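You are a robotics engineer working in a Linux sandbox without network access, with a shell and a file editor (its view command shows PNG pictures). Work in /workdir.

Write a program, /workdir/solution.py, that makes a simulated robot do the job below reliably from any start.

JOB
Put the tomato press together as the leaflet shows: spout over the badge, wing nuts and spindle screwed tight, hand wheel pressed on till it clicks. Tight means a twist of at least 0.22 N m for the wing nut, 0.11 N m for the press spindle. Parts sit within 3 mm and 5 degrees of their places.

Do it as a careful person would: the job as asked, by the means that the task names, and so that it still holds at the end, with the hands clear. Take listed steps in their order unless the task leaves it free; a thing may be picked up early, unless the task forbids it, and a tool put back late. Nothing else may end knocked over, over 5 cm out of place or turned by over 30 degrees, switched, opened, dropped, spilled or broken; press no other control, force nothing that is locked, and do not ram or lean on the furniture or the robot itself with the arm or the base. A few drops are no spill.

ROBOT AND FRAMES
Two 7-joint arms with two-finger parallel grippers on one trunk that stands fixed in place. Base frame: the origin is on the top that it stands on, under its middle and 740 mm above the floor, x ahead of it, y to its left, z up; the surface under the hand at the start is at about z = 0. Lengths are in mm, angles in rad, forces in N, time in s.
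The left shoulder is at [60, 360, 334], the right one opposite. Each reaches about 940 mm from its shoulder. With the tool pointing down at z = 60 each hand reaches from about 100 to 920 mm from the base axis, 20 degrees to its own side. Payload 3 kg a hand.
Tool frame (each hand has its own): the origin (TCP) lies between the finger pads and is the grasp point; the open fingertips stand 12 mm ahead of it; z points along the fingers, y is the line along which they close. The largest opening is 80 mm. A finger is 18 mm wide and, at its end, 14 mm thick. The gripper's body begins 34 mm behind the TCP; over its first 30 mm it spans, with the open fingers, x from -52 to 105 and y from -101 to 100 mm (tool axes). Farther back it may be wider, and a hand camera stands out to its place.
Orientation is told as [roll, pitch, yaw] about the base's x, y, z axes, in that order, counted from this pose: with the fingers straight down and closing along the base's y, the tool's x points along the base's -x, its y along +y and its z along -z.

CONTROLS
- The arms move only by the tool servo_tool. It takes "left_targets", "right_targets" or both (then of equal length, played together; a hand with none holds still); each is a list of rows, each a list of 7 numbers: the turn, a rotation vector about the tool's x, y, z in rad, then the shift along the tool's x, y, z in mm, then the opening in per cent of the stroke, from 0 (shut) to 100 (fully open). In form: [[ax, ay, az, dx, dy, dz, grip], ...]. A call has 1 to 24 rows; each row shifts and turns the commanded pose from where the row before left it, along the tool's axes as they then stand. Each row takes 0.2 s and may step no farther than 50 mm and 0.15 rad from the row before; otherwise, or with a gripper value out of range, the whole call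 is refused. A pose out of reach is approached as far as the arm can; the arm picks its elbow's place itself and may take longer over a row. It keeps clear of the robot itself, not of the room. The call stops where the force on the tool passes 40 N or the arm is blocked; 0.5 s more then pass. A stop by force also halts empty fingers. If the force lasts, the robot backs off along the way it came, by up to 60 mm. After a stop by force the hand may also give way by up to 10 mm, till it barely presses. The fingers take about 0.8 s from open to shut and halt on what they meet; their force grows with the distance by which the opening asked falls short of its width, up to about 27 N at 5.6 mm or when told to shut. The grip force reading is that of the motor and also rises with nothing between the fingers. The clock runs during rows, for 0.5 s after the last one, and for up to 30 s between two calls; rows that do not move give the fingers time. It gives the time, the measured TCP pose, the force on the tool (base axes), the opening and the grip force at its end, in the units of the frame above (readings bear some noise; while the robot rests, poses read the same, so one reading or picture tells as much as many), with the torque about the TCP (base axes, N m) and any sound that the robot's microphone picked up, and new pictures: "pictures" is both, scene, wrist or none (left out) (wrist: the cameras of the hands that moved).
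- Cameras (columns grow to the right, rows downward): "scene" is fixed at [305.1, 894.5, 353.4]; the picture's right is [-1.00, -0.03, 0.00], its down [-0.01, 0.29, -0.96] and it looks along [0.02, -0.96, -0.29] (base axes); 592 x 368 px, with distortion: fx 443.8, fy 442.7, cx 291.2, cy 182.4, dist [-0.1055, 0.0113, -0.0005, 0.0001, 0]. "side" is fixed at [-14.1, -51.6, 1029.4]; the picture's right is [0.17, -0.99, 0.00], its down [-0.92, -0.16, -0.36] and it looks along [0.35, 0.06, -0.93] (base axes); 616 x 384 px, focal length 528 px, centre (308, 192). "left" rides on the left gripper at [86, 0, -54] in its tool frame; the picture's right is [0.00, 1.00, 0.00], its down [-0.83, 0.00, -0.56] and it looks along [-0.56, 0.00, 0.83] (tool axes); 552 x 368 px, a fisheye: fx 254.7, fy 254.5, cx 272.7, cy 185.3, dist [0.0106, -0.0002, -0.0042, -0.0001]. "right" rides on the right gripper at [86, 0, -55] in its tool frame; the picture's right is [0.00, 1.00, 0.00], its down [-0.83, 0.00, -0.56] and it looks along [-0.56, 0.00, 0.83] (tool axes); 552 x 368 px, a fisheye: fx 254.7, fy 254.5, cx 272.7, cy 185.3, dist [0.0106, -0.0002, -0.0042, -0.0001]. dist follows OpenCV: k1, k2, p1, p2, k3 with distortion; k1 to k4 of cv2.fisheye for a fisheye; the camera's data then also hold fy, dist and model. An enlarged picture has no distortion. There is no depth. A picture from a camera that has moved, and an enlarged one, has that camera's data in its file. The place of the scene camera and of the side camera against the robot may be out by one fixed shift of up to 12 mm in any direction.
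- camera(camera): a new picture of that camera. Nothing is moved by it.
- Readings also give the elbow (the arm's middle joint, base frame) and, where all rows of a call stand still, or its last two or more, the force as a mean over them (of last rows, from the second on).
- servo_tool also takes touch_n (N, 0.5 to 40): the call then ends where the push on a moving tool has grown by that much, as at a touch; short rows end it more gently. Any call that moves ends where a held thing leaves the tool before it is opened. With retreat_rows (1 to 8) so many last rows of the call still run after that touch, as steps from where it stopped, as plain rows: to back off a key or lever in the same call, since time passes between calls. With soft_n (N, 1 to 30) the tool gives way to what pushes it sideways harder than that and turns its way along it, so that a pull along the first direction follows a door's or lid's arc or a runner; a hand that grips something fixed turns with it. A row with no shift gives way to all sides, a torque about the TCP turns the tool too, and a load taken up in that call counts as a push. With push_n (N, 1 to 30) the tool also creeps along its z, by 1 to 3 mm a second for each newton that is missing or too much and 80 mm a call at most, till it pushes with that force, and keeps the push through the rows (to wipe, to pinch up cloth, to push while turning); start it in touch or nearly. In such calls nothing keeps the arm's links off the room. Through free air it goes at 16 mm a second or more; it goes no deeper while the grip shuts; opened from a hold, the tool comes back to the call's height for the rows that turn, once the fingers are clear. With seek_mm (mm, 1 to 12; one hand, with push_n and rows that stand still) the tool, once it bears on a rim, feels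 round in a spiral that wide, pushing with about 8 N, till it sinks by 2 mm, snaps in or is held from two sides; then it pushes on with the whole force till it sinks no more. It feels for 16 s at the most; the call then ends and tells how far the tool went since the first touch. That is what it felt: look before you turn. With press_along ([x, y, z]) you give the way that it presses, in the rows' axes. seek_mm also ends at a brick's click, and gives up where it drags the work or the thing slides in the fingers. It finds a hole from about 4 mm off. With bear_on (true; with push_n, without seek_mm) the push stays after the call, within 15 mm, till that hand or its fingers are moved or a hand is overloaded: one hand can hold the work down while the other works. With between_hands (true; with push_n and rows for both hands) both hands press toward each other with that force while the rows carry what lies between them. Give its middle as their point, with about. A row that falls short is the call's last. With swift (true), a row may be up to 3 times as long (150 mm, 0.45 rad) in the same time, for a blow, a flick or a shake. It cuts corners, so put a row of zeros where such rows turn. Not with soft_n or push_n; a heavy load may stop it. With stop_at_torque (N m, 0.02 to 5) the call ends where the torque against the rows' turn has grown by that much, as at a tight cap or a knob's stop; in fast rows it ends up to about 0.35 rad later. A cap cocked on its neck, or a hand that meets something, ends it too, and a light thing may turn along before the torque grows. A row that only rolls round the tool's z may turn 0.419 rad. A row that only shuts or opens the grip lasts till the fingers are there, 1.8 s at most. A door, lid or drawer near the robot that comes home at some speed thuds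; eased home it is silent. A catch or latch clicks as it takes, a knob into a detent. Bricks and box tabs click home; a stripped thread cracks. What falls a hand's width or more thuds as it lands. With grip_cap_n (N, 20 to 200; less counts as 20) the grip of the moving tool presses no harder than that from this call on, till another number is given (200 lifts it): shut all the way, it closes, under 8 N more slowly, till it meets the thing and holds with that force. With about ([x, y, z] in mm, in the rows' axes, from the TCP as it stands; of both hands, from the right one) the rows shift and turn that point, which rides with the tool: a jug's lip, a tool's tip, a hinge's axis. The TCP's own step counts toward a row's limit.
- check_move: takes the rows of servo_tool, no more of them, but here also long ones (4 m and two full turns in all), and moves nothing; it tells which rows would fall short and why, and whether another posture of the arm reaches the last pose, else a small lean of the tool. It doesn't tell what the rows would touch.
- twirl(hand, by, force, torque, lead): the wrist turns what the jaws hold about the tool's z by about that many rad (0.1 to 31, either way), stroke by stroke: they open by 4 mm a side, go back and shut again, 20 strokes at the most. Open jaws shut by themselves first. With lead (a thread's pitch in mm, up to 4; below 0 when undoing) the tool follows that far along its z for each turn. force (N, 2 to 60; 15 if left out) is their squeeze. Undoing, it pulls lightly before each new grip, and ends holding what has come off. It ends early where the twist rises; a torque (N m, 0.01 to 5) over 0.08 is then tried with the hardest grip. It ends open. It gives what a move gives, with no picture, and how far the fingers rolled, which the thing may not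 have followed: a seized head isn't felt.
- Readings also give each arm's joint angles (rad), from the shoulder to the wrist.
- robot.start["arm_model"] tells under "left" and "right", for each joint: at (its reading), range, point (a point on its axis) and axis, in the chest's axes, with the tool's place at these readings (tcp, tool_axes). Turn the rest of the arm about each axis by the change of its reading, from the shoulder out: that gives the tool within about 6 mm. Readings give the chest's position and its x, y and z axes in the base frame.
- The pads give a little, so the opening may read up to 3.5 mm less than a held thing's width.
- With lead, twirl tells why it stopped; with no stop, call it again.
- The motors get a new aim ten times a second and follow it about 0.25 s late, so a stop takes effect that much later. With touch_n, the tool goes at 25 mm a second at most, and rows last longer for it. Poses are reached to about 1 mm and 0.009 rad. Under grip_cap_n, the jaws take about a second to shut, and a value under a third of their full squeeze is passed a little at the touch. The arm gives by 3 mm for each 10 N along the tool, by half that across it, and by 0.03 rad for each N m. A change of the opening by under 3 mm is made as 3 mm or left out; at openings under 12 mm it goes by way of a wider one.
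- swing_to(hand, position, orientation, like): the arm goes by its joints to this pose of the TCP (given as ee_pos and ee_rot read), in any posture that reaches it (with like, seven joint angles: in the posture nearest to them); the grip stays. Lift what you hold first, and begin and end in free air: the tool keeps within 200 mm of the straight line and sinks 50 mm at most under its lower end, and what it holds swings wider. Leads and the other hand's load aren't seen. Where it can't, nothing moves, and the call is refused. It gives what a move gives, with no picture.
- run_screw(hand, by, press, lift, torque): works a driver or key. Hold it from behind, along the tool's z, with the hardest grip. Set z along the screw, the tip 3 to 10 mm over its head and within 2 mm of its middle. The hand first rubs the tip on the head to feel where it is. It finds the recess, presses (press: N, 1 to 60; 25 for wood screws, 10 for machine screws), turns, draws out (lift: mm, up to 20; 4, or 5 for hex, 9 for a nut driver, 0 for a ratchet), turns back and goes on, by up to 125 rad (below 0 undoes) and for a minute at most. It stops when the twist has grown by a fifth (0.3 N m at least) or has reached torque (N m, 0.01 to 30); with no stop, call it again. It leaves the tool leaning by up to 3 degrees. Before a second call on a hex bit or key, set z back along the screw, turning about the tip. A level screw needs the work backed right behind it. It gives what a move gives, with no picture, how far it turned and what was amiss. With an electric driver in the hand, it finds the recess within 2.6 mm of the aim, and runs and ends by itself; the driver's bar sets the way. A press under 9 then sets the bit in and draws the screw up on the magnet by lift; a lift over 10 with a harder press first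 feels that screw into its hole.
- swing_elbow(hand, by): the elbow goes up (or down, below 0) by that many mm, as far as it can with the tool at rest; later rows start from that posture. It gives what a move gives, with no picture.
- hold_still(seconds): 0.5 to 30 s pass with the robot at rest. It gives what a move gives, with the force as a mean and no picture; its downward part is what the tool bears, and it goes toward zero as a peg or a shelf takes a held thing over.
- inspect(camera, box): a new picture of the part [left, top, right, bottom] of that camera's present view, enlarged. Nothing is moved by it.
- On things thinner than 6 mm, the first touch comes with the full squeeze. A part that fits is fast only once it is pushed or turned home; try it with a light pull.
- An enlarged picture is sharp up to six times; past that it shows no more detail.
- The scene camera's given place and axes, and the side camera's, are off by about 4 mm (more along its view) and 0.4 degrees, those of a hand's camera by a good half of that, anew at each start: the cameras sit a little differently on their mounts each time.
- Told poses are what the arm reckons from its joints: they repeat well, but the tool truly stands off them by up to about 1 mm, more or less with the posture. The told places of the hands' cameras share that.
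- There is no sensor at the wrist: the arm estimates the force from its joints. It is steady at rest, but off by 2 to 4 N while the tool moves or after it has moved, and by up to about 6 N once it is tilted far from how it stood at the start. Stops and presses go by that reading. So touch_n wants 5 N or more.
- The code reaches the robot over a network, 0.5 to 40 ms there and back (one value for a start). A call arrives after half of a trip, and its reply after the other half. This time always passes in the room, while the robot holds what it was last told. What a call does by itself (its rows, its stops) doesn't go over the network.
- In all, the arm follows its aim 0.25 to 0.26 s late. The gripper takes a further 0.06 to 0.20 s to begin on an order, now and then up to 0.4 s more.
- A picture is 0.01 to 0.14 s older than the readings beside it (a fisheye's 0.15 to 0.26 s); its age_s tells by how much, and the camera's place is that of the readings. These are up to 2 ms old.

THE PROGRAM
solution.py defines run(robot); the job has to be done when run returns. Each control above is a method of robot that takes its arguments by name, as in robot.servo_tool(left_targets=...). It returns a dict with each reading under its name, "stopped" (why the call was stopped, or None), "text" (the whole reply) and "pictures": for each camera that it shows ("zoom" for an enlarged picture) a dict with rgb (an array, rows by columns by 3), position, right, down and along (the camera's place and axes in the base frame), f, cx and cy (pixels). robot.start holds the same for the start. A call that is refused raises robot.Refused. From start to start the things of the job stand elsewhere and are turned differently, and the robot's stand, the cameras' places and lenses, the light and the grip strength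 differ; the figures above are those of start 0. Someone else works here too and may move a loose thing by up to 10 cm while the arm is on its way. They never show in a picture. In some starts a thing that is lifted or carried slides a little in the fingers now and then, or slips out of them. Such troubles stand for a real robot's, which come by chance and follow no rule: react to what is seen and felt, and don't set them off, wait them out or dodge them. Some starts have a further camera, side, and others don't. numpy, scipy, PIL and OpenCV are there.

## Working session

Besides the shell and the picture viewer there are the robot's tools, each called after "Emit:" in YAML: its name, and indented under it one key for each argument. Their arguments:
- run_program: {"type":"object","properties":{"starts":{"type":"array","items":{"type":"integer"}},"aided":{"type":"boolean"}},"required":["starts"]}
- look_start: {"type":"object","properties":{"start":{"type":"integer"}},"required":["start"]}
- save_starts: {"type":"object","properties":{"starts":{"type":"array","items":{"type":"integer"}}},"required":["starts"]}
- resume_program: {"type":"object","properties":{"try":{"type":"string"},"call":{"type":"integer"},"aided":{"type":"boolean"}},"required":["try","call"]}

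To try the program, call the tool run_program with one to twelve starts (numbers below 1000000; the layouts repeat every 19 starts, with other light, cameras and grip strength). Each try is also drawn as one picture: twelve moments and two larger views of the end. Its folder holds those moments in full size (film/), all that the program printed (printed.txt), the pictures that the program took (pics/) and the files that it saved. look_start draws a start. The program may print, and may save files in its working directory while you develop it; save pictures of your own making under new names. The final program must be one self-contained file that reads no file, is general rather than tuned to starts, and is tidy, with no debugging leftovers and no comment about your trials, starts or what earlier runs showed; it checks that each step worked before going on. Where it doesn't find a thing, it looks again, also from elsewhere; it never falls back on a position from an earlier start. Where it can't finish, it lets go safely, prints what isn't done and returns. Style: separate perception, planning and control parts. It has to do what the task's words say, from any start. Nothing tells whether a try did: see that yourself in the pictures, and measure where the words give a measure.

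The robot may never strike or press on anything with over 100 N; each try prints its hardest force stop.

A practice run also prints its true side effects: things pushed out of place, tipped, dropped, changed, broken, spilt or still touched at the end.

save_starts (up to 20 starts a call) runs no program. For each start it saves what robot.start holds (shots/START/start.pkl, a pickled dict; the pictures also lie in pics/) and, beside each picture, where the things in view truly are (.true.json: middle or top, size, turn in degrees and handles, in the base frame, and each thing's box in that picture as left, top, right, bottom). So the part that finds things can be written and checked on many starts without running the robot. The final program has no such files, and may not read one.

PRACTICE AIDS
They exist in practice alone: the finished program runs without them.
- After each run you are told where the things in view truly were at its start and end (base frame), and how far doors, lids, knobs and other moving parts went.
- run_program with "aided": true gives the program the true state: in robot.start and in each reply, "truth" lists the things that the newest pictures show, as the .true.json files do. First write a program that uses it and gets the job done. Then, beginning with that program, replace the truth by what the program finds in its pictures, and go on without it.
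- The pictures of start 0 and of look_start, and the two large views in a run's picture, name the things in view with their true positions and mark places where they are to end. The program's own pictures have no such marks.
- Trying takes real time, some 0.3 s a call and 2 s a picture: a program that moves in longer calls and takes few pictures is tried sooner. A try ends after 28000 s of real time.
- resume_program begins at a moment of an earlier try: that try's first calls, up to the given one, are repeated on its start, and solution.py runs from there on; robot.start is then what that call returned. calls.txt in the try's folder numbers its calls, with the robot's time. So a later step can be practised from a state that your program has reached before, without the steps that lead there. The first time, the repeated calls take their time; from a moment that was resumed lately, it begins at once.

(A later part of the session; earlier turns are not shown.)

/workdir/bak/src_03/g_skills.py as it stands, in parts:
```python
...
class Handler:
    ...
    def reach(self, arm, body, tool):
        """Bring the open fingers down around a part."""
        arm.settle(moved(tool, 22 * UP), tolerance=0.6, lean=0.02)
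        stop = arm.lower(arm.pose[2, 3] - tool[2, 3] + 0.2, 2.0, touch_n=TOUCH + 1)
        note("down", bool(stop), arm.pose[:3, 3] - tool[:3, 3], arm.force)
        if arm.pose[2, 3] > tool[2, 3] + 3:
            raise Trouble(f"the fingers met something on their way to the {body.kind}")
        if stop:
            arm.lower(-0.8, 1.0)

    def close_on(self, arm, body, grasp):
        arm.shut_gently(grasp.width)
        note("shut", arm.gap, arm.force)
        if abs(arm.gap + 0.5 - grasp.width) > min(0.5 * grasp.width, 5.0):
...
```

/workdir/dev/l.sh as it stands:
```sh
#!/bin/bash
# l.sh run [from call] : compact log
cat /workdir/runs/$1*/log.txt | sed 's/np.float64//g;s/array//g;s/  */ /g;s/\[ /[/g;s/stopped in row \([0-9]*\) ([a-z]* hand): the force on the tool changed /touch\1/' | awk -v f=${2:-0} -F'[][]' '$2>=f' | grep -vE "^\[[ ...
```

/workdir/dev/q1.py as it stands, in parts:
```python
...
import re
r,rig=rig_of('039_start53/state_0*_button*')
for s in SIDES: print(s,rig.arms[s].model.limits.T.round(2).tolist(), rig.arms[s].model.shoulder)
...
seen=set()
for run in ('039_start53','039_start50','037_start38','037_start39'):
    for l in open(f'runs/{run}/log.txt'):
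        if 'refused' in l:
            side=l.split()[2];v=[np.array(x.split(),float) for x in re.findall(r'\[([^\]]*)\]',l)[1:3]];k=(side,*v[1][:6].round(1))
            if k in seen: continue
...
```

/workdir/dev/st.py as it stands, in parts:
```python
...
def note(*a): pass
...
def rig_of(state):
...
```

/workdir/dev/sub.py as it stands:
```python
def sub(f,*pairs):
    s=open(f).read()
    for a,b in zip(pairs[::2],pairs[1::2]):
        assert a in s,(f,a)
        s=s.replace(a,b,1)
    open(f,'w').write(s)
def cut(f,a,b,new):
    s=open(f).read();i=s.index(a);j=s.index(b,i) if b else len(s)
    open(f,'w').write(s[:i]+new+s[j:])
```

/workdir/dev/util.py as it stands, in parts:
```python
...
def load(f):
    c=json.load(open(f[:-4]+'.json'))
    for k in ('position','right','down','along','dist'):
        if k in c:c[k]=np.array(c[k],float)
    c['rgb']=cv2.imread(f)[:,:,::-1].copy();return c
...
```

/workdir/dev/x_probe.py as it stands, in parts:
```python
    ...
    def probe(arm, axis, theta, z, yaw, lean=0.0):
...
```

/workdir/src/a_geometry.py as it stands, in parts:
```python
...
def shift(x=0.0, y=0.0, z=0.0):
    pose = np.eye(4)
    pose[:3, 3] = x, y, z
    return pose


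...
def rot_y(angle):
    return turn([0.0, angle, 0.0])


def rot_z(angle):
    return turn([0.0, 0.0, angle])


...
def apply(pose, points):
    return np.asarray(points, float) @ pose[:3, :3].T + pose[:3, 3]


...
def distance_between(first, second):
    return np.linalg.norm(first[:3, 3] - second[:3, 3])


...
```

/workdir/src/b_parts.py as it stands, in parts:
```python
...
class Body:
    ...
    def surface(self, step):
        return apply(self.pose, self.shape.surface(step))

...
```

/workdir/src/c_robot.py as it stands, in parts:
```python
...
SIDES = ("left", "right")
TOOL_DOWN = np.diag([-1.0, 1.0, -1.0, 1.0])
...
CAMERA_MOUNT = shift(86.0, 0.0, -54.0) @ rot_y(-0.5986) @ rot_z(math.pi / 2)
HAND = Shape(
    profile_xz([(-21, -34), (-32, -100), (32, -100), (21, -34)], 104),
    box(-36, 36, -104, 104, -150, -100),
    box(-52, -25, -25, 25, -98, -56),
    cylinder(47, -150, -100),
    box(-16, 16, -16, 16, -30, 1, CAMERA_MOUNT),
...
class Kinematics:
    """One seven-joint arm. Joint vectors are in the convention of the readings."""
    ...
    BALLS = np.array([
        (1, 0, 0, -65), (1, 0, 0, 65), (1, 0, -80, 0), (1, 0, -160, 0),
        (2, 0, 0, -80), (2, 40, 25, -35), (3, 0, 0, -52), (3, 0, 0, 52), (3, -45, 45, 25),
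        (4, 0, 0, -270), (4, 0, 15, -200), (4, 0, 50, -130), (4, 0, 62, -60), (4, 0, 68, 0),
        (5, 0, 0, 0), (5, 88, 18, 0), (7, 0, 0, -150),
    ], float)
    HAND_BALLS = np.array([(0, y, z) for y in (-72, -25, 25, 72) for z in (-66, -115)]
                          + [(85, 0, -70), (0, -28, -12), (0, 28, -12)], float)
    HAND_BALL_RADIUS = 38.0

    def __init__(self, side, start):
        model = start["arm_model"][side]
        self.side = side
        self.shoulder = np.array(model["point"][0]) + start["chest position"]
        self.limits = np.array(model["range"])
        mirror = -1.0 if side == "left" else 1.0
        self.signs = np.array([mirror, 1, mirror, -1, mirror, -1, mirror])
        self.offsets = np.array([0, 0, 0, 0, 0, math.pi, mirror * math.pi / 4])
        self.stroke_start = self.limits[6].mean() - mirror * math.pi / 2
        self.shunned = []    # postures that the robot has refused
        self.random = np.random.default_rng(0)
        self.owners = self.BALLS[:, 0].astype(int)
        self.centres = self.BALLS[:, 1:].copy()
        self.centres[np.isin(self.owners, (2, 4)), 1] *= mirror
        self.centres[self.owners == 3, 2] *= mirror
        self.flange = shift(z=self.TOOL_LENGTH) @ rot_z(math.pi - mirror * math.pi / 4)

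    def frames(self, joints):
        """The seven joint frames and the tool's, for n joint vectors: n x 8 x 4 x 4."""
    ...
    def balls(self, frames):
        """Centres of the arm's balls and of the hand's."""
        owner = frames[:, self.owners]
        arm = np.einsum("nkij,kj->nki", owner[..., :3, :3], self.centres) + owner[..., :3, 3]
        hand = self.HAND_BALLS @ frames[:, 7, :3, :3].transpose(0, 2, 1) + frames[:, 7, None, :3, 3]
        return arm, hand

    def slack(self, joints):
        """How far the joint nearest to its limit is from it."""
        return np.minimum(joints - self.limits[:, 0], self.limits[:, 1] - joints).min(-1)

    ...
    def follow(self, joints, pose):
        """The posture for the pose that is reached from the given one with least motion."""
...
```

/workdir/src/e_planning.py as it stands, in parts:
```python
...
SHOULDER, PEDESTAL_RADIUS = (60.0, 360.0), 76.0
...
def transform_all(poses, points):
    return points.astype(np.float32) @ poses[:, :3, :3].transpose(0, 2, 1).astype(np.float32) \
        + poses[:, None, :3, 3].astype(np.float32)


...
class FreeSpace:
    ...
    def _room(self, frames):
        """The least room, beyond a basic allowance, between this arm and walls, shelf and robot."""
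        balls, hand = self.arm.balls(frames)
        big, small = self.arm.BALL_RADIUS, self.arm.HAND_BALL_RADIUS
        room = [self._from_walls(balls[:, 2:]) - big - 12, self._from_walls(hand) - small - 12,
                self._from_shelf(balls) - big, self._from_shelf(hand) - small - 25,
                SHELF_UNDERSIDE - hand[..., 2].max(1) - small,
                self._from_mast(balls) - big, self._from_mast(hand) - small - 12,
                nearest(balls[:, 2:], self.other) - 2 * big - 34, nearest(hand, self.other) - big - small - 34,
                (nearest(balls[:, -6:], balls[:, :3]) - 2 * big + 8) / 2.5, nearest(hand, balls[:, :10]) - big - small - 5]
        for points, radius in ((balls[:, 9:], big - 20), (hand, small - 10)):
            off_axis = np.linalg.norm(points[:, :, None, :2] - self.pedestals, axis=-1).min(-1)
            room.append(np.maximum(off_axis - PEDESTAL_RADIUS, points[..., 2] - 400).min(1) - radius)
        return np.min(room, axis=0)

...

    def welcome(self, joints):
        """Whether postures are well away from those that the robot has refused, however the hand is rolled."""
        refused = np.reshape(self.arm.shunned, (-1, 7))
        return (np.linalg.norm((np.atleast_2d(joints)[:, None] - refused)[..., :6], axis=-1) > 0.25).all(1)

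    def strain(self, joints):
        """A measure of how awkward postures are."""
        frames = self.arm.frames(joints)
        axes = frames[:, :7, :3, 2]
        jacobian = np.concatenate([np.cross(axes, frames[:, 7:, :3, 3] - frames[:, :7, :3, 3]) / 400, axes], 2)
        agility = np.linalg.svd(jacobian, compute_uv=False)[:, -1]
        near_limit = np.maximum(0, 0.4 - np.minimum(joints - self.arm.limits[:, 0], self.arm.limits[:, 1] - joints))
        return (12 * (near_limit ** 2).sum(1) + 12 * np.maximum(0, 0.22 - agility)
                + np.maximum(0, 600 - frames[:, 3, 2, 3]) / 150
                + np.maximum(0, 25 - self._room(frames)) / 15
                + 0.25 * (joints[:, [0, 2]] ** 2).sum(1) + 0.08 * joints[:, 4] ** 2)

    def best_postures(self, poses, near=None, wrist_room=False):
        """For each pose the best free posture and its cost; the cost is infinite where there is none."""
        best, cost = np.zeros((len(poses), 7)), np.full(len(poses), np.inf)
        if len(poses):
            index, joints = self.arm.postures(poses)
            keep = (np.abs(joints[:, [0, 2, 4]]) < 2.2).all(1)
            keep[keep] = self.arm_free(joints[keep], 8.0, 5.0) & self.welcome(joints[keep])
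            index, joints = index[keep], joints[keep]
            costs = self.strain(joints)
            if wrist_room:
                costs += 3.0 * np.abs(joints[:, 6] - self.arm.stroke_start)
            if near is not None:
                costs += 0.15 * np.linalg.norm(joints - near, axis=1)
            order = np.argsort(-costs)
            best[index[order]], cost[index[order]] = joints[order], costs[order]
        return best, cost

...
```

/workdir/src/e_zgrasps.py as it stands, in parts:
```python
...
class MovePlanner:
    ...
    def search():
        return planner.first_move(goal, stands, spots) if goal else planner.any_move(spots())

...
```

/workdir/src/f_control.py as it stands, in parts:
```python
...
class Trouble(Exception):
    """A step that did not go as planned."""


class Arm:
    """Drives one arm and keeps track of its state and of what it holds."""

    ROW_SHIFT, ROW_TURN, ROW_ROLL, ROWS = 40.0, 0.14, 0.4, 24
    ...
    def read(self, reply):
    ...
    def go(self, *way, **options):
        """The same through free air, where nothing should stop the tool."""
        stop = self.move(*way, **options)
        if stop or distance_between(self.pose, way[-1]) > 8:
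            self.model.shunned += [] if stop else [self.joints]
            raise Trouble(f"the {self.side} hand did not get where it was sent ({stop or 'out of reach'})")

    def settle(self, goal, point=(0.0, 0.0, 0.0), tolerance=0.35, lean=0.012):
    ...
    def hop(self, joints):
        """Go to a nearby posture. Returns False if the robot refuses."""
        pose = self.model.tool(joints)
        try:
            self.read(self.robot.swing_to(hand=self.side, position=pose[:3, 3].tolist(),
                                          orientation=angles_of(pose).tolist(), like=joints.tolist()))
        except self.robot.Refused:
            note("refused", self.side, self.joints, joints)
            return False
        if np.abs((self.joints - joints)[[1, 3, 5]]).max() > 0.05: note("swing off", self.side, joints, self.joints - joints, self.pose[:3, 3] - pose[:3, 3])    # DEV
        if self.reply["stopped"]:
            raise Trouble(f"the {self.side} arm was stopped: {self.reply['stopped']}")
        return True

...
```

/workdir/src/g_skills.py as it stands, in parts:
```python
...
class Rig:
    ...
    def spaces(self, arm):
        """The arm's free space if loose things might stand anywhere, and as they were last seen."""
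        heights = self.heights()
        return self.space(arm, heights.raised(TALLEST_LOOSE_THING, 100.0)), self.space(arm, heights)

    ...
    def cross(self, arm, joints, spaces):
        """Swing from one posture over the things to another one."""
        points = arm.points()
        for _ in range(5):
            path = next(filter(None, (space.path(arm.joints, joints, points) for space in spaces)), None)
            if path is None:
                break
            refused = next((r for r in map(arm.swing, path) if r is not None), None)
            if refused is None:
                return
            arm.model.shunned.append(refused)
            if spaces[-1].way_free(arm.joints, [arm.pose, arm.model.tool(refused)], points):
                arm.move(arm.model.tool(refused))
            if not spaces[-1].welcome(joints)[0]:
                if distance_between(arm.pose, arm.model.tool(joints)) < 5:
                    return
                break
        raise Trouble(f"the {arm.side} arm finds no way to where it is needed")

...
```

Emit:
run_program:
  starts: [0]
  aided: true

```text
start 0: the program ran to its end; ended at 7 s after 100 calls; force stops 0; side effects: none; picture: runs/040_start0/film.png
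truly, at the start (base frame, mm): press base middle [312.0, -15.0, 78.0], turned -170.0 degrees; juice basin middle [400.0, 363.0, 21.0], turned -90.0 degrees; draining disc middle [256.0, 368.0, 19.0], turned -90.0 degrees; pierced drum middle [395.0, 153.0, 41.0], turned -177.0 degrees; pressing plate middle [269.0, 213.0, 40.0], turned -90.0 degrees; thrust button middle [262.0, -241.0, 15.0], turned -120.0 degrees; press crossbar middle [430.0, -250.0, 20.0], turned -90.0 degrees; column sleeve middle [360.0, -150.0, 63.0], turned -90.0 degrees; washer middle [270.0, -145.0, 18.0], turned -90.0 degrees; column sleeve middle [360.0, -205.0, 63.0], turned -90.0 degrees; washer middle [270.0, -195.0, 18.0], turned -90.0 degrees; wing nut middle [210.0, -335.0, 8.0], turned -170.0 degrees; wing nut middle [228.0, -295.0, 16.0], turned -136.0 degrees; press spindle middle [319.0, -171.0, 20.0], turned -158.0 degrees; hand wheel middle [365.0, -374.0, 22.0], turned 76.0 degrees; press leaflet middle [625.0, 93.0, 133.0], turned -91.0 degrees
truly, at the end (base frame, mm): press base middle [312.0, -15.0, 78.0], turned -170.0 degrees; juice basin middle [400.0, 363.0, 21.0], turned -90.0 degrees; draining disc middle [256.0, 368.0, 19.0], turned -90.0 degrees; pierced drum middle [395.0, 153.0, 41.0], turned -177.0 degrees; pressing plate middle [269.0, 213.0, 40.0], turned -90.0 degrees; thrust button middle [262.0, -241.0, 15.0], turned -120.0 degrees; press crossbar middle [430.0, -250.0, 20.0], turned -90.0 degrees; column sleeve middle [360.0, -150.0, 63.0], turned -90.0 degrees; washer middle [270.0, -145.0, 18.0], turned -90.0 degrees; column sleeve middle [360.0, -205.0, 63.0], turned -90.0 degrees; washer middle [270.0, -195.0, 18.0], turned -90.0 degrees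; wing nut middle [210.0, -335.0, 8.0], turned -170.0 degrees; wing nut middle [228.0, -295.0, 16.0], turned -136.0 degrees; press spindle middle [319.0, -171.0, 20.0], turned -158.0 degrees; hand wheel middle [365.0, -374.0, 22.0], turned 76.0 degrees; white peg board middle [340.0, -250.0, 21.0], turned -90.0 degrees
es the last pose from here) {'stopped': None, 'left hand would fall short': "row 11, 12, 13, 14, 15, 16, 17, 18, 19, 20, 21, 22, 23, 24 (row 11: the arm would meet the robot's body; short by 9.0 mm and 0.0 rad; no clear posture reaches the last pose from here)", 'truth': [{'name': 'press base', 'centre': [312.0, -15.0, 78.0], 'size': [200.0, 138.0, 156.0], 'yaw': -170.0, 'tilt': 0, 'foot_top_z': [0.0, 156.0]}, {'name': 'juice basin', 'centre': [400.0, 363.0, 21.0], 'size': [120.0, 144.0, 26.0], 'yaw': -90.0, 'tilt': 0, 'foot_top_z': [8.0, 34.0]}, {'name': 'draining disc', 'centre': [256.0, 368.0, 19.0], 'size': [87.0, 87.0, 22.0], 'yaw': -90.0, 'tilt': 0, 'foot_top_z': [8.0, 30.0]}, {'name': 'pierced drum', 'centre': [395.0, 153.0, 41.0], 'size': [96.0, 96.0, 66.0], 'yaw': -177.0, 'tilt': 0, 'foot_top_z': [8.0, 74.0]}, {'name': 'pressing plate', 'centre': [269.0, 213.0, 40.0], 'size': [87.0, 87.0, 64.0], 'yaw': -90.0, 'tilt': 0, 'foot_top_z': [8.0, 72.0]}, {'name': 'thrust button', 'centre': [262.0, -241.0, 15.0], 'size': [24.0, 24.0, 14.0], 'yaw': -120.0, 'tilt': 0, 'foot_top_z': [8.0, 22.0]}, {'name': 'press crossbar', 'centre': [430.0, -250.0, 20.0], 'size': [200.0, 32.0, 24.0], 'yaw': -90.0, 'tilt': 0, 'foot_top_z': [8.0, 32.0]}, {'name': 'column sleeve', 'centre': [360.0, -150.0, 63.0], 'size': [20.0, 20.0, 110.0], 'yaw': -90.0, 'tilt': 0, 'foot_top_z': [8.0, 118.0]}, {'name': 'washer', 'centre': [270.0, -145.0, 18.0], 'size': [22.0, 22.0, 3.0], 'yaw':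 -90.0, 'tilt': 0, 'foot_top_z': [16.0, 19.0]}, {'name': 'column sleeve', 'centre': [360.0, -205.0, 63.0], 'size': [20.0, 20.0, 110.0], 'yaw': -90.0, 'tilt': 0, 'foot_top_z': [8.0, 118.0]}, {'name': 'washer', 'centre': [270.0, -195.0, 18.0], 'size': [22.0, 22.0, 3.0], 'yaw': -90.0, 'tilt': 0, 'foot_top_z': [16.0, 19.0]}, {'name': 'wing nut', 'centre': [210.0, -335.0, 8.0], 'size': [42.0, 16.0, 21.0], 'yaw': -170.0, 'tilt': 90, 'foot_top_z': [-6.0, 21.0]}, {'name': 'wing nut', 'centre': [228.0, -295.0, 16.0], 'size': [42.0, 16.0, 21.0], 'yaw': -136.0, 'tilt': 90, 'foot_top_z': [8.0, 24.0]}, {'name': 'press spindle', 'centre': [319.0, -171.0, 20.0], 'size': [24.0, 24.0, 65.0], 'yaw': -158.0, 'tilt': 90, 'foot_top_z': [8.0, 32.0]}, {'name': 'hand wheel', 'centre': [365.0, -374.0, 22.0], 'size': [56.0, 56.0, 27.0], 'yaw': 76.0, 'tilt': 0, 'foot_top_z': [8.0, 35.0]}, {'name': 'press leaflet', 'centre': [625.0, 93.0, 133.0], 'size': [420.0, 193.0, 265.0], 'yaw': -91.0, 'tilt': 0, 'foot_top_z': [0.0, 265.0]}]}
```

```bash
cd /workdir && cat > dev/q2.py <<'E'
exec(open('/workdir/dev/st.py').read())
import re,sys
P=pickle.load(open(sys.argv[1],'rb'))
rs=np.r_[330,np.arange(260,100,-7.0)[:23]]
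res=[]
for side,axis,th,z,yaw,lean,q,oq,txt in P:
    m=re.search(r'\(row (\d+): ([^;]*);',txt)
    if not m: print(side,th,z,yaw,txt[:100]);continue
    k=int(m[1]);r=rs[k-1];d=np.array([math.cos(th),math.sin(th),0])
    T=shift(*(np.r_[axis,z]+r*d))@rot_z(yaw)@rot_y(lean)@TOOL_DOWN
    H=apply(T,HAND.surface(5.0));off=np.linalg.norm(H[:,:2]-axis,axis=1);i=np.argmin(off)
    hb=apply(T,Kinematics.HAND_BALLS);ob=np.linalg.norm(hb[:,:2]-axis,axis=1).min()
    print(side[0],round(math.degrees(th)),z,round(math.degrees(yaw)),'r',r,'hand',off[i].round(),'at z',H[i,2].round(),'ball',ob.round(),m[2][14:40],'|',re.findall(r'short by ([\d.]+)',txt)[0])
E
python3 dev/q2.py runs/040_start0/probe.pkl | paste - - | column -t -s$'\t' | cut -c1-200
```

```text
bash: column: command not found
```

```bash
cd /workdir && python3 dev/q2.py runs/040_start0/probe.pkl | sed 's/\.0\b//g;s/meet the robot.s body/BODY/' | paste - - | cut -c1-170
```

```text
l 0 15 -180 r 148 hand 96 at z 113 ball 150 BODY | 6	l 0 15 -135 r 162 hand 79 at z 165 ball 122 BODY | 6
l 0 15 -90 r 197 hand 93 at z 49 ball 125 BODY | 9	l 0 15 -45 r 162 hand 79 at z 165 ball 118 meet the other arm | 6
l 0 15 0 r 204 hand 88 at z 85 ball 119 BODY | 7	l 0 15 45 r 190 hand 103 at z 165 ball 143 meet the other arm | 7
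l 0 15 90 r 330 hand 226 at z 49 ball 258  end (1 is at the shoulder | 56	l 0 15 135 r 330 hand 236 at z 165 ball 284  end (1 is at the shoulder | 162
l 0 70 -180 r 148 hand 96 at z 168 ball 150 BODY | 6	l 0 70 -135 r 169 hand 85 at z 220 ball 129 meet the other arm | 4
l 0 70 -90 r 197 hand 93 at z 104 ball 125 BODY | 8	l 0 70 -45 r 162 hand 79 at z 220 ball 118 BODY | 6
l 0 70 0 r 204 hand 88 at z 140 ball 119 BODY | 7	l 0 70 45 r 197 hand 109 at z 220 ball 150 meet the other arm | 7
l 0 70 90 r 330 hand 226 at z 104 ball 258  end (1 is at the shoulder | 51	l 0 70 135 r 330 hand 236 at z 220 ball 284  end (1 is at the shoulder | 152
l 0 200 -180 r 330 hand 278 at z 298 ball 331 meet the other arm | 108	l 0 200 -135 r 330 hand 236 at z 350 ball 284 meet the other arm | 97
l 0 200 -90 r 330 hand 226 at z 234 ball 258 meet the other arm | 97	l 0 200 -45 r 330 hand 236 at z 350 ball 277 meet the other arm | 117
l 0 200 0 r 330 hand 214 at z 270 ball 245 meet the other arm | 118	l 0 200 45 r 330 hand 236 at z 350 ball 277 meet the other arm | 118
l 0 200 90 r 330 hand 226 at z 234 ball 258 meet the other arm | 121	l 0 200 135 r 330 hand 236 at z 350 ball 284  end (1 is at the shoulder | 136
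l 40 15 -180 r 162 hand 88 at z 165 ball 128 BODY | 10	l 40 15 -135 r 148 hand 95 at z 113 ball 148 BODY | 10
l 40 15 -90 r 169 hand 77 at z 165 ball 123 BODY | 10	l 40 15 -45 r 204 hand 99 at z 115 ball 132 BODY | 4
l 40 15 0 r 169 hand 94 at z 165 ball 117 BODY | 7	l 40 15 45 r 211 hand 94 at z 85 ball 127 BODY | 4
l 40 15 90 r 260 hand 162 at z 165 ball 210 BODY | 45	l 40 15 135 r 330 hand 225 at z 96 ball 258 BODY | 109
l 40 70 -180 r 155 hand 83 at z 220 ball 122 BODY | 8	l 40 70 -135 r 148 hand 95 at z 168 ball 148 BODY | 10
l 40 70 -90 r 169 hand 77 at z 220 ball 123 BODY | 10	l 40 70 -45 r 204 hand 99 at z 170 ball 132 BODY | 4
l 40 70 0 r 169 hand 94 at z 220 ball 117 BODY | 7	l 40 70 45 r 211 hand 94 at z 140 ball 127 BODY | 4
l 40 70 90 r 260 hand 162 at z 220 ball 210 BODY | 39	l 40 70 135 r 330 hand 225 at z 151 ball 258 BODY | 98
l 40 200 -180 r 134 hand 67 at z 350 ball 104 meet the other arm | 5	l 40 200 -135 r 134 hand 82 at z 298 ball 134 meet the other arm | 6
l 40 200 -90 r 176 hand 83 at z 350 ball 129 meet the other arm | 10	l 40 200 -45 r 169 hand 64 at z 234 ball 97 meet the other arm | 7
l 40 200 0 r 141 hand 72 at z 350 ball 94 meet the other arm | 6	l 40 200 45 r 176 hand 59 at z 270 ball 92 meet the other arm | 7
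l 40 200 90 r 260 hand 162 at z 350 ball 210 BODY | 61	l 40 200 135 r 330 hand 225 at z 281 ball 258 BODY | 80
r 0 15 -180 r 148 hand 96 at z 113 ball 150 BODY | 6	r 0 15 -135 r 169 hand 85 at z 165 ball 129 BODY | 8
r 0 15 -90 r 204 hand 100 at z 49 ball 132 its end (1 is at the shoul | 9	r 0 15 -45 r 162 hand 79 at z 165 ball 118 BODY | 10
r 0 15 0 r 204 hand 88 at z 85 ball 119 its end (1 is at the shoul | 9	r 0 15 45 r 162 hand 79 at z 165 ball 118 BODY | 6
r 0 15 90 r 204 hand 100 at z 49 ball 132 its end (1 is at the shoul | 9	r 0 15 135 r 155 hand 74 at z 165 ball 116 BODY | 3
r 0 70 -180 r 260 hand 208 at z 168 ball 261  end (1 is at the shoulder | 34	r 0 70 -135 r 239 hand 148 at z 220 ball 195  end (1 is at the shoulder | 5
r 0 70 -90 r 239 hand 135 at z 104 ball 167  end (1 is at the shoulder | 5	r 0 70 -45 r 239 hand 148 at z 220 ball 189  end (1 is at the shoulder | 5
r 0 70 0 r 239 hand 123 at z 140 ball 154  end (1 is at the shoulder | 5	r 0 70 45 r 239 hand 148 at z 220 ball 189  end (1 is at the shoulder | 5
r 0 70 90 r 239 hand 135 at z 104 ball 167  end (1 is at the shoulder | 5	r 0 70 135 r 239 hand 148 at z 220 ball 195  end (1 is at the shoulder | 5
r 0 200 -180 r 253 hand 201 at z 298 ball 254 BODY | 4	r 0 200 -135 r 253 hand 161 at z 350 ball 208 BODY | 7
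r 0 200 -90 r 253 hand 149 at z 234 ball 181 BODY | 7	r 0 200 -45 r 253 hand 161 at z 350 ball 202 BODY | 7
r 0 200 0 r 253 hand 137 at z 270 ball 168 BODY | 7	r 0 200 45 r 253 hand 161 at z 350 ball 202 BODY | 7
r 0 200 90 r 253 hand 149 at z 234 ball 181 BODY | 4	r 0 200 135 r 253 hand 161 at z 350 ball 208 BODY | 5
r 40 15 -180 r 148 hand 77 at z 165 ball 116 BODY | 9	r 40 15 -135 r 155 hand 102 at z 113 ball 155 BODY | 5
r 40 15 -90 r 176 hand 83 at z 165 ball 129 BODY | 8	r 40 15 -45 r 197 hand 92 at z 115 ball 125 BODY | 9
r 40 15 0 r 169 hand 94 at z 165 ball 117 BODY | 6	r 40 15 45 r 211 hand 94 at z 85 ball 127 BODY | 4
r 40 15 90 r 169 hand 77 at z 165 ball 123 BODY | 8	r 40 15 135 r 204 hand 99 at z 115 ball 132 BODY | 4
r 40 70 -180 r 239 hand 155 at z 220 ball 200  end (1 is at the shoulder | 6	r 40 70 -135 r 330 hand 277 at z 168 ball 329 BODY | 3
r 40 70 -90 r 239 hand 142 at z 220 ball 190  end (1 is at the shoulder | 6	r 40 70 -45 r 239 hand 134 at z 104 ball 167  end (1 is at the shoulder | 6
r 40 70 0 r 239 hand 153 at z 140 ball 182  end (1 is at the shoulder | 6	r 40 70 45 r 239 hand 122 at z 140 ball 155  end (1 is at the shoulder | 6
r 40 70 90 r 239 hand 142 at z 220 ball 190  end (1 is at the shoulder | 6	r 40 70 135 r 239 hand 134 at z 104 ball 167  end (1 is at the shoulder | 6
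r 40 200 -180 r 239 hand 155 at z 350 ball 200 its end (1 is at the shoul | 6	r 40 200 -135 r 330 hand 277 at z 298 ball 329 BODY | 9
r 40 200 -90 r 239 hand 142 at z 350 ball 190 its end (1 is at the shoul | 6	r 40 200 -45 r 239 hand 134 at z 234 ball 167 its end (1 is at the shoul | 6
r 40 200 0 r 239 hand 153 at z 270 ball 182 its end (1 is at the shoul | 6	r 40 200 45 r 239 hand 122 at z 270 ball 155 its end (1 is at the shoul | 6
r 40 200 90 r 239 hand 142 at z 350 ball 190 its end (1 is at the shoul | 6	r 40 200 135 r 239 hand 134 at z 234 ball 167 its end (1 is at the shoul | 6
```

```bash
cd /workdir && cat > dev/q3.py <<'E'
exec(open('/workdir/dev/st.py').read())
r,rig=rig_of('found/19')
Q={'l':[],'r':[]}
for f in sorted(glob.glob('runs/0[123][0-9]*/moves.txt')):
    for l in open(f):
        m=l.replace('[',' ').replace(']',' ').split()
        if m[2] in 'lr' and m[1] in('swing','servo'): Q[m[2]].append([float(x) for x in m[10:17]]+[m[1]=='swing',int(f[5:8]),int(m[0])])
for s in SIDES:
    A=np.array(Q[s[0]]);q=A[:,:7];m=rig.arms[s].model;fr=m.frames(q);b,h=m.balls(fr)
    D=np.linalg.norm(b[:,-6:,None]-b[:,None,:3],axis=-1).reshape(len(q),-1);self=D.min(1)-124
    ped=lambda P:np.min([np.maximum(np.linalg.norm(P[:,:,:2]-c,axis=2),P[:,:,2]-400+76).min(1) for c in((60,360),(60,-360))],axis=0)
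    pa,ph=ped(b[:,9:]),ped(h)
    for name,v in(('self',self),('armped',pa),('handped',ph)):
        o=np.argsort(v);seen=set();n=0
        for k in o:
            key=(A[k,8],A[k,9]//60)
            if key in seen: continue
            seen.add(key);print(s[0],name,round(v[k]),q[k],'swing' if A[k,7] else 'servo',int(A[k,8]),int(A[k,9]),divmod(D[k].argmin(),3) if name=='self' else '');n+=1
            if n>(7 if name=='self' else 3): break
m=rig.arms['right'].model
for q in([-0.61,-0.15,1.31,2.87,-1.80,-0.23,1.5],[-0.61,-0.21,1.16,2.86,-1.65,-0.22,1.26],[.07,-.08,.08,2.45,.5,1.53,-2.7]):
    b,h=m.balls(m.frames(q));D=np.linalg.norm(b[0,-6:,None]-b[0,None,:3],axis=-1)-124;print(D.round().tolist())
q=np.array([0,-.1,0,2.3,0,.95,-.78])
for rr in(330,290,260,253):
    q=m.follow(q,shift(60+rr,-360,200)@TOOL_DOWN);b,h=m.balls(m.frames(q));print(rr,q,(np.linalg.norm(b[0,-6:,None]-b[0,None,:3],axis=-1)-124).min())
E
python3 dev/q3.py | sed 's/  */ /g;s/np.int64//g'
```

```text
Traceback (most recent call last):
  File "/workdir/dev/q3.py", line 2, in <module>
    r,rig=rig_of('found/19')
          ~~~~~~^^^^^^^^^^^^
  File "<string>", line 6, in rig_of
FileNotFoundError: [Errno 2] No such file or directory: '/workdir/dev/found19.pkl'
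```

```bash
cd /workdir && ls dev/found*.pkl | tr '\n' ' '; sed -i "s#found/19#found/21#" dev/q3.py; python3 dev/q3.py | sed 's/  */ /g;s/np.int64//g'
```

```text
dev/found21.pkl dev/found23.pkl dev/found25.pkl dev/found26.pkl dev/found28.pkl dev/found30.pkl dev/found32.pkl dev/found33.pkl dev/found35.pkl dev/found36.pkl l self 5 [ 2.21 -0.84 -1.22 2.93 -1.06 0.93 -1.94] servo 37 1089 ((1), (1))
l self 7 [ 2.17 -0.78 -1.17 2.94 -1.00 0.87 -1.49] servo 37 1079 ((1), (1))
l self 10 [-1.19 0.85 2.04 2.95 -0.97 0.95 -3.24] servo 39 182 ((1), (0))
l self 16 [-1.68 0.93 2.16 2.97 -0.88 1.02 -0.84] servo 38 98 ((1), (0))
l self 19 [-1.46 0.90 2.18 2.97 -0.86 1.00 0.66] servo 37 107 ((1), (0))
l self 28 [-1.35 0.95 2.02 2.88 -0.98 1.08 -2.69] servo 39 91 ((1), (0))
l self 28 [-0.74 0.56 1.55 2.81 -1.11 0.64 -3.15] servo 39 177 ((1), (0))
l self 40 [-0.72 0.34 1.57 2.81 -0.85 0.47 -0.98] servo 37 234 ((1), (0))
l armped 140 [ 2.05 -0.64 -1.03 2.96 -0.85 0.75 -0.69] servo 37 1061 
l armped 141 [-1.19 0.85 2.04 2.95 -0.97 0.95 -3.24] servo 39 182 
l armped 141 [-1.68 0.94 2.17 2.97 -0.89 1.03 0.07] servo 38 105 
l armped 143 [-1.46 0.90 2.18 2.97 -0.86 1.00 0.66] servo 37 107 
l handped 113 [ 0.77 0.76 0.65 1.69 -0.57 0.88 0.85] servo 37 899 
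l handped 113 [ 0.62 0.72 0.86 1.67 -0.61 1.05 0.87] swing 37 1021 
l handped 116 [ 0.73 0.62 0.71 1.67 -0.46 1.02 0.79] servo 37 984 
l handped 116 [ 0.72 0.63 0.72 1.67 -0.46 1.02 0.79] servo 37 901 
r self 9 [-1.12 0.58 1.87 2.92 -0.99 0.68 -0.94] servo 37 543 ((1), (1))
r self 16 [-0.63 -0.13 1.36 2.85 -1.92 -0.22 1.64] servo 39 863 ((1), (1))
r self 18 [-0.59 -0.19 1.15 2.85 -1.72 -0.20 1.33] servo 39 903 ((1), (1))
r self 24 [ 0.32 -0.14 0.42 3.01 -0.55 0.68 -3.52] servo 39 1200 ((1), (1))
r self 25 [ 0.64 0.02 0.49 3.00 -0.52 0.89 0.12] servo 33 695 ((1), (1))
r self 25 [-0.95 1.03 2.04 2.89 -0.99 1.15 -2.58] servo 39 1027 ((1), (1))
r self 29 [ 0.32 -0.13 0.41 3.00 -0.54 0.70 -3.50] servo 39 1181 ((1), (1))
r self 29 [-0.57 0.34 1.22 2.82 -1.04 0.38 0.84] swing 37 607 ((1), (1))
r armped 153 [-0.95 1.03 2.04 2.89 -0.99 1.15 -2.58] servo 39 1027 
r armped 155 [ 0.42 -0.52 0.35 2.96 -0.53 0.89 -0.95] servo 39 1265 
r armped 158 [ 0.44 -0.53 0.30 2.97 -0.48 0.87 -0.99] swing 39 1249 
r armped 159 [ 0.78 -0.56 0.43 2.99 -0.11 1.38 -0.43] servo 33 706 
r handped 133 [ 0.07 0.00 -0.02 3.00 0.14 0.86 0.03] servo 39 836 
r handped 133 [ 1.00 0.71 0.31 1.79 -0.32 0.68 1.49] servo 34 757 
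r handped 134 [ 0.04 0.27 0.56 2.87 2.27 -0.36 -2.79] servo 39 539 
r handped 135 [ 0.00 -0.02 0.16 2.99 -0.03 0.89 0.02] servo 39 757 
[[135.0, 23.0, 60.0], [130.0, 8.0, 80.0], [145.0, 26.0, 116.0], [206.0, 81.0, 164.0], [191.0, 61.0, 139.0], [219.0, 94.0, 186.0]]
[[134.0, 28.0, 60.0], [129.0, 13.0, 81.0], [144.0, 31.0, 117.0], [206.0, 89.0, 166.0], [206.0, 76.0, 152.0], [235.0, 109.0, 200.0]]
[[273.0, 249.0, 223.0], [298.0, 271.0, 260.0], [325.0, 297.0, 297.0], [284.0, 274.0, 267.0], [346.0, 338.0, 341.0], [304.0, 286.0, 303.0]]
330 [-0.03 -0.45 0.03 2.91 0.02 0.68 -0.01] 102.98751667021693
290 [-0.02 -0.61 0.03 3.03 0.02 0.72 -0.02] 76.28246706306135
260 [-0.02 -0.76 0.03 3.12 0.03 0.79 -0.02] 49.350731877185865
253 [-0.02 -0.80 0.03 3.14 0.03 0.81 -0.02] 43.089159861261635
```

```bash
cd /workdir && cat > dev/q4.py <<'E'
exec(open('/workdir/dev/st.py').read())
import re
r,rig=rig_of('found/21')
PT=np.array([(x,y,z) for x in(-16,16) for y in(-102,-50,50,102) for z in(-36,-100)]+[(-52,0,-60),(-52,0,-98),(-47,0,-150),(47,0,-150),(0,47,-150),(0,-47,-150),(116,0,-70),(102,16,-50),(102,-16,-50),(110,16,-76),(110,-16,-76)],float)
print(apply(CAMERA_MOUNT,[(x,y,z) for x in(-16,16) for y in(-16,16) for z in(-30,1)]).round().tolist())
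def ped(T):
    P=transform_all(T,PT);d=np.min([np.maximum(np.linalg.norm(P[:,:,:2]-c,axis=2),P[:,:,2]-400+76) for c in((60,360),(60,-360))],axis=0);return d.min(1),PT[d.argmin(1)]
Q={'l':[],'r':[]}
for f in sorted(glob.glob('runs/0[123][0-9]*/moves.txt')):
    for l in open(f):
        m=l.replace('[',' ').replace(']',' ').split()
        if m[2] in 'lr' and m[1] in('swing','servo'): Q[m[2]].append([float(x) for x in m[10:17]]+[m[1]=='swing',int(f[5:8]),int(m[0])])
for s in SIDES:
    A=np.array(Q[s[0]]);q=A[:,:7];m=rig.arms[s].model;T=m.frames(q)[:,7];v,w=ped(T);seen=set();n=0
    for k in np.argsort(v):
        key=(A[k,8],A[k,9]//60)
        if key in seen: continue
        seen.add(key);print(s[0],round(v[k]),w[k],T[k,:3,3].round(),T[k,:3,2],int(A[k,8]),int(A[k,9]));n+=1
        if n>5: break
out=[]
for run in ('039_start53','039_start50','037_start38'):
    for l in open(f'runs/{run}/log.txt'):
        if 'refused' in l:
            side=l.split()[2];q=np.array(re.findall(r'\[([^\]]*)\]',l)[2].split(),float);v,w=ped(rig.arms[side].model.frames(q)[:,7]);out.append((round(v[0]),*w[0].astype(int).tolist()))
print('refused',sorted(set(out)))
rs=np.r_[330,np.arange(260,100,-7.0)[:23]];out=[]
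for side,axis,th,z,yaw,lean,q,oq,txt in pickle.load(open('runs/040_start0/probe.pkl','rb')):
    m=re.search(r'\(row (\d+): ([^;]*); short by ([\d.]+)',txt);rr=rs[int(m[1])-1]
    if 'body' in m[2] and rr<230:
        v,w=ped((shift(*(np.r_[axis,z]+(rr+float(m[3]))*np.array([math.cos(th),math.sin(th),0])))@rot_z(yaw)@TOOL_DOWN)[None]);out.append((round(v[0]),*w[0].astype(int).tolist()))
print('probe',sorted(set(out)))
E
python3 dev/q4.py | sed 's/  */ /g;s/np.int64//g;s/\.00//g'
```

```text
[[116.0, -16.0, -70.0], [99.0, -16.0, -44.0], [90.0, -16.0, -88.0], [72.0, -16.0, -62.0], [116.0, 16.0, -70.0], [99.0, 16.0, -44.0], [90.0, 16.0, -88.0], [72.0, 16.0, -62.0]]
l 79 [ 16 -102 -100] [ 224 -294 123] [ 0 -0.01 -1] 37 899
l 80 [ 16 -102 -36] [ 223 -291 194] [-0 0.01 -1] 37 1021
l 82 [ 16 -102 -100] [ 226 -293 212] [ 0 -0.01 -1] 37 983
l 82 [ 16 -102 -36] [ 226 -292 209] [-0.01 -0 -1] 37 901
l 83 [ 16 -102 -36] [ 227 -294 120] [-0 -0 -1] 37 819
l 96 [ -16 102 -100] [ 148 -164 69] [ 0.50 0.02 -0.86] 37 694
r 99 [ 16 102 -36] [ 236 -341 62] [-0.08 -0.21 -0.97] 39 539
r 100 [-16 102 -36] [253 343 55] [-0.07 0.25 -0.97] 38 286
r 102 [ 16 102 -36] [ 250 -327 60] [-0.01 -0.19 -0.98] 39 582
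r 104 [102 -16 -50] [ 208 -339 68] [-0.66 0.07 -0.75] 39 836
r 104 [110 16 -76] [241 269 70] [ 0 0.01 -1] 34 757
r 104 [ 16 102 -36] [ 252 -327 62] [-0.01 -0.20 -0.98] 39 665
refused [(74, 16, 102, -36), (75, 16, 102, -36), (79, 16, 102, -36), (80, 16, 102, -36), (81, 16, 102, -36), (82, -16, 102, -36), (86, 16, -102, -36), (87, 16, -102, -36), (88, -16, -102, -36), (90, 16, 102, -36), (92, 16, 102, -36), (94, 16, 102, -36), (95, -16, -102, -36), (98, 16, 102, -36), (99, 16, 102, -36), (100, 16, 102, -36), (101, 16, 102, -36), (175, 116, 0, -70), (176, 116, 0, -70), (179, 116, 0, -70), (209, 116, 0, -70)]
probe [(95, 116, 0, -70), (96, -16, 102, -36), (99, 110, -16, -76), (100, 110, -16, -76), (100, 116, 0, -70), (102, -52, 0, -60), (103, 16, -102, -36), (103, 16, 102, -36), (103, 110, -16, -76), (103, 110, 16, -76), (104, -16, -102, -36), (104, -16, 102, -36), (105, -16, -102, -36), (105, -16, 102, -36), (105, 16, -102, -36), (106, -52, 0, -60), (106, 110, -16, -76), (108, -52, 0, -60), (109, -16, -102, -36), (109, -16, 102, -36), (112, -16, -102, -36), (116, -16, 102, -36)]
```

```bash
cd /workdir && cp -r src bak/src_05 && cat > /tmp/e1.py <<'E'
exec(open('dev/sub.py').read())
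sub('src/c_robot.py','''    HAND_BALL_RADIUS = 38.0
''','''    HAND_BALL_RADIUS = 38.0
    HAND_CORNERS = np.array([(x, y, -36) for x in (-16, 16) for y in (-102, -50, 50, 102)]
                            + [(-52, 0, -60), (112, -16, -70), (112, 16, -70), (99, 0, -44)], float)
''','''        self.shunned = []    # postures that the robot has refused
''','''        self.shunned = []    # postures that the robot has refused, each with a distance to keep from it
''','''    def slack(self, joints):''','''    def shun(self, joints):
        """Keep away from a posture; the farther, the more postures near it are shunned already."""
        earlier = sum(np.linalg.norm((joints - other)[:6]) < radius + 0.5 for other, radius in self.shunned)
        self.shunned.append((joints, 0.3 + 0.25 * earlier))

    def welcome(self, joints):
        """Whether postures are clear of the shunned ones, however the hand is rolled."""
        clear = [np.linalg.norm((np.atleast_2d(joints) - other)[:, :6], axis=1) > radius for other, radius in self.shunned]
        return np.all([np.ones(len(np.atleast_2d(joints)), bool), *clear], axis=0)

    def slack(self, joints):''')
s=open('src/e_planning.py').read()
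a=s.index('    def welcome(self');b=s.index('    def strain(')
s=s[:a]+s[b:]
s=s.replace('self.welcome(','self.arm.welcome(')
open('src/e_planning.py','w').write(s)
sub('src/e_planning.py','''        for points, radius in ((balls[:, 9:], big - 20), (hand, small - 10)):
            off_axis = np.linalg.norm(points[:, :, None, :2] - self.pedestals, axis=-1).min(-1)
            room.append(np.maximum(off_axis - PEDESTAL_RADIUS, points[..., 2] - 400).min(1) - radius)
''','''        corners = transform_all(frames[:, 7], self.arm.HAND_CORNERS)
        for points, radius, top in ((balls[:, 9:], big - 10, 400), (hand, small - 10, 400), (corners, 24, 126)):
            off_axis = np.linalg.norm(points[:, :, None, :2] - self.pedestals, axis=-1).min(-1)
            room.append(np.maximum(off_axis - PEDESTAL_RADIUS, points[..., 2] - top).min(1) - radius)
''')
sub('src/f_control.py','''    """A step that did not go as planned."""
''','''    """A step that did not go as planned."""


class NoWay(Trouble):
    """An arm did not get somewhere, but has touched nothing."""
''','''        if stop or distance_between(self.pose, way[-1]) > 8:
            self.model.shunned += [] if stop else [self.joints]
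            raise Trouble(f"the {self.side} hand did not get where it was sent ({stop or 'out of reach'})")
''','''        if stop:
            raise Trouble(f"the {self.side} hand was stopped on its way")
        if distance_between(self.pose, way[-1]) > 8:
            self.model.shun(self.joints)
            raise NoWay(f"the {self.side} hand does not reach where it was sent")
''','''        except self.robot.Refused:
            note("refused", self.side, self.joints, joints)
''','''        except self.robot.Refused:
            note("refused", self.side, self.joints, joints)
''')
sub('src/g_skills.py','arm.model.shunned.append(refused)','arm.model.shun(refused)','if not spaces[-1].welcome(joints)[0]:','if not arm.model.welcome(joints)[0]:',
'raise Trouble(f"the {arm.side} arm finds no way','raise NoWay(f"the {arm.side} arm finds no way')
E
python3 /tmp/e1.py; grep -n "shunned\|welcome" src/*.py | cut -c1-140; W=150 dev/l.sh 039_start50 700 | awk -F'[][]' '$2<1010' | grep -vE "settle|open |shut |down " | head -90
```

```text
src/c_robot.py:71:        self.shunned = []    # postures that the robot has refused, each with a distance to keep from it
src/c_robot.py:102:        """Keep away from a posture; the farther, the more postures near it are shunned already."""
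src/c_robot.py:103:        earlier = sum(np.linalg.norm((joints - other)[:6]) < radius + 0.5 for other, radius in self.shunned)
src/c_robot.py:104:        self.shunned.append((joints, 0.3 + 0.25 * earlier))
src/c_robot.py:106:    def welcome(self, joints):
src/c_robot.py:107:        """Whether postures are clear of the shunned ones, however the hand is rolled."""
src/c_robot.py:108:        clear = [np.linalg.norm((np.atleast_2d(joints) - other)[:, :6], axis=1) > radius for other, radius in self.shunne
src/e_planning.py:186:            keep[keep] = self.arm_free(joints[keep], 8.0, 5.0) & self.arm.welcome(joints[keep])
src/e_planning.py:258:        if margin is None or self.arm.welcome([start, end]).all() and not self.arm.welcome(line).all():
src/e_planning.py:274:            if not (self.arm.slack(target) > 0.05 and self.travel_free(target, points)[0] and self.arm.welcome(target)
src/g_skills.py:70:            if not arm.model.welcome(joints)[0]:
[706] TRUTH column sleeve 350.000 557.000 455.000 0 50
[709] spindle [((0.54), ([380.00, -92.00, 15.00]), 88), ((0.3), ([226.00, 517.00, 9.00]), 78)]
[709] ===== sleeve left held 50.146 20.000 0.252 [233.92 142.64 18.00] 0.000 20.000 32.000 0.000
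[711] TRUTH column sleeve 384.000 322.000 324.000 0 26
[712] TRUTH column sleeve 233.000 143.000 232.000 0 0
[713] TRUTH column sleeve 188.000 142.000 232.000 0 0
[717] TRUTH column sleeve 314.000 143.000 233.000 0 0
[718] TRUTH column sleeve 313.000 143.000 233.000 0 0
[720] TRUTH column sleeve 233.000 142.000 233.000 0 0
[720] press [231.51 58.84 0.00] 1.550 moved [-0.25 -1.83 0.00] 0.640
[720] support base [231.67 60.92 0.04] moved [0.16 2.08 0.04] 0.723
[721] TRUTH column sleeve 233.000 142.000 232.000 0 0
[722] grip sleeve 19.000 [-0.41 -0.16 0.58] [0.00 -0.00 0.00] 0.867
[723] TRUTH column sleeve 233.000 143.000 217.000 0 0
[724] TRUTH column sleeve 233.000 143.000 207.000 0 0
[725] TRUTH column sleeve 233.000 143.000 113.000 0 0
[726] TRUTH column sleeve 233.000 143.000 78.000 0 0
[727] TRUTH column sleeve 233.000 143.000 74.000 0 0
[727] inserted [0.44 -0.22 -0.33] [3.10 -0.50 -0.70] [-0.13 0.17 0.26]
[728] TRUTH column sleeve 233.000 143.000 73.000 0 0
[740] press [231.50 58.75 -0.00] 1.550 moved [-0.17 -2.17 -0.04] 0.569
[740] examine sleeve [233.60 142.95 73.51] 0.000 moved [-0.02 0.04 0.47] 0.808
[740] CHECK sleeve [2.24 -0.16 0.51] -1.629 0.513
[740] ===== sleeve left [311.10 -154.80 63.00] 0.256 20 1.430 [229.81 -23.23 18.00] 0.000 32.000 32.000 0.000
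[752] examine sleeve [311.11 -155.81 62.80] 0.000 moved [0.01 -1.01 -0.21] 0.813
[757] TRUTH column sleeve 311.000 -155.000 63.000 0 0
[758] TRUTH column sleeve 311.000 -155.000 75.000 0 0
[759] TRUTH column sleeve 310.000 -156.000 129.000 0 0
[760] TRUTH column sleeve 311.000 -156.000 129.000 0 0
[761] grip sleeve 18.200 [-0.08 1.44 -0.42] [0.01 0.00 0.00] 0.653
[762] TRUTH column sleeve 267.000 -86.000 233.000 0 3
[763] TRUTH column sleeve 229.000 -24.000 231.000 0 0
[764] TRUTH column sleeve 300.000 -64.000 231.000 0 0
[765] TRUTH column sleeve 299.000 -64.000 231.000 0 0
[767] TRUTH column sleeve 230.000 -24.000 231.000 0 0
[768] TRUTH column sleeve 269.000 45.000 231.000 0 0
[769] TRUTH column sleeve 269.000 45.000 232.000 0 0
[771] press [231.56 59.03 -0.00] 1.537 moved [0.05 0.28 0.00] 0.648
[771] support base [231.14 60.55 0.18] moved [-0.42 1.52 0.18] 0.731
[773] grip sleeve 18.200 [0.03 0.12 0.69] [0.01 -0.00 0.00] 0.817
[774] TRUTH column sleeve 228.000 -21.000 217.000 0 0
[775] TRUTH column sleeve 228.000 -22.000 217.000 0 0
[776] TRUTH column sleeve 229.000 -22.000 217.000 0 0
[777] TRUTH column sleeve 229.000 -23.000 207.000 0 0
[778] TRUTH column sleeve 228.000 -21.000 113.000 0 0
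[779] TRUTH column sleeve 228.000 -22.000 78.000 0 0
[780] TRUTH column sleeve 228.000 -22.000 74.000 0 0
[780] inserted [-0.27 0.37 -0.06] [1.20 -1.80 -0.10] [0.09 -0.02 0.19]
[781] TRUTH column sleeve 228.000 -21.000 73.000 0 0
[793] press [232.25 59.20 -0.01] 1.531 moved [1.11 -1.35 -0.19] 0.671
[793] examine sleeve [228.97 -20.88 72.82] 0.000 moved [-0.18 0.50 -0.36] 0.800
[793] CHECK sleeve [1.81 0.32 -0.17] -1.355 -0.173
[793] ===== crossbar right [394.64 -223.98 20.00] 0.256 32 0.855 [232.25 59.20 127.99] 0.000 44.000 44.000 0.000
[808] examine crossbar [394.30 -224.60 19.53] 0.000 moved [-0.33 -0.62 -0.47] 0.769
[813] TRUTH wing nut 179.000 -132.000 16.000 -78.000 90
[813] TRUTH press spindle 379.000 -92.000 20.000 -149.000 90
[814] TRUTH press crossbar 394.000 -223.000 32.000 -79.000 0
[815] TRUTH press crossbar 394.000 -223.000 65.000 -79.000 0
[817] grip crossbar 31.900 [0.01 -0.64 0.62] [-0.00 0.00 -0.00] 0.831
[818] TRUTH press crossbar 393.000 -224.000 195.000 -79.000 0
[819] TRUTH press crossbar 232.000 61.000 188.000 -92.000 0
[820] TRUTH press crossbar 152.000 61.000 218.000 -92.000 0
[824] TRUTH press crossbar 233.000 61.000 188.000 -92.000 0
[825] TRUTH press crossbar 313.000 61.000 258.000 -92.000 0
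[826] TRUTH press crossbar 312.000 61.000 258.000 -92.000 0
[829] press [231.62 58.71 -0.01] 1.541 moved [-0.62 -0.49 0.00] 0.652
[829] support base [231.62 58.75 -0.07] moved [-0.00 0.04 -0.07] 0.684
[831] grip crossbar 31.900 [-0.03 -0.83 0.41] [-0.00 0.00 0.00] 0.739
[832] TRUTH press crossbar 232.000 61.000 173.000 -91.000 0
[833] TRUTH press crossbar 231.000 61.000 172.000 -91.000 0
[834] TRUTH press crossbar 232.000 60.000 173.000 -91.000 0
[835] TRUTH press crossbar 230.000 60.000 174.000 -91.000 0
[836] TRUTH press crossbar 231.000 61.000 173.000 -91.000 0
[837] TRUTH press crossbar 231.000 60.000 163.000 -91.000 0
[838] TRUTH press crossbar 231.000 60.000 144.000 -91.000 0
[839] TRUTH press crossbar 231.000 60.000 140.000 -91.000 0
[839] touch 3.167 [-1.10 -1.30 -2.60]
[839] inserted [0.46 -0.01 0.16] [-1.10 -1.30 -2.60] [0.21 -0.25 0.22]
[840] TRUTH press crossbar 231.000 61.000 140.000 -91.000 0
[850] press [231.59 56.93 -0.00] 1.545 moved [-0.03 -1.82 0.07] 0.678
[850] examine crossbar [232.28 58.50 139.54] 0.000 moved [0.66 -0.25 -0.38] 0.789
[850] CHECK crossbar [1.59 -0.65 -0.46] 0.000 -0.458
[850] ===== washer right [220.84 -95.10 17.50] 15.002 22 2.832 [233.72 138.90 144.00] 0.000 34.000 34.000 2.500
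[854] refused right [-0.14 -0.80 0.94 2.66 -1.62 0.09 0.20] [-0.61 -0.15 1.31 2.87 -1.80 -0.23 1.50]
[856] refused right [-0.31 -0.42 1.06 2.78 -1.70 -0.02 0.82] [-0.61 -0.15 1.31 2.87 -1.80 -0.23 1.50]
[858] refused right [-0.40 -0.26 1.12 2.85 -1.69 -0.10 1.09] [-0.61 -0.15 1.31 2.87 -1.80 -0.23 1.50]
[859] swing off right [-0.50 -0.20 1.21 2.86 -1.75 -0.17 1.29] [-0.07 0.01 0.09 -0.05 -0.19 0.00 0.21] [0.27 0.49 0.16]
[860] refused right [-0.58 -0.19 1.30 2.81 -1.93 -0.17 1.50] [-0.61 -0.15 1.31 2.87 -1.80 -0.23 1.50]
[862] REPLY ['stops so far: 1']
[862] TROUBLE the right hand was stopped on its way to a look
```

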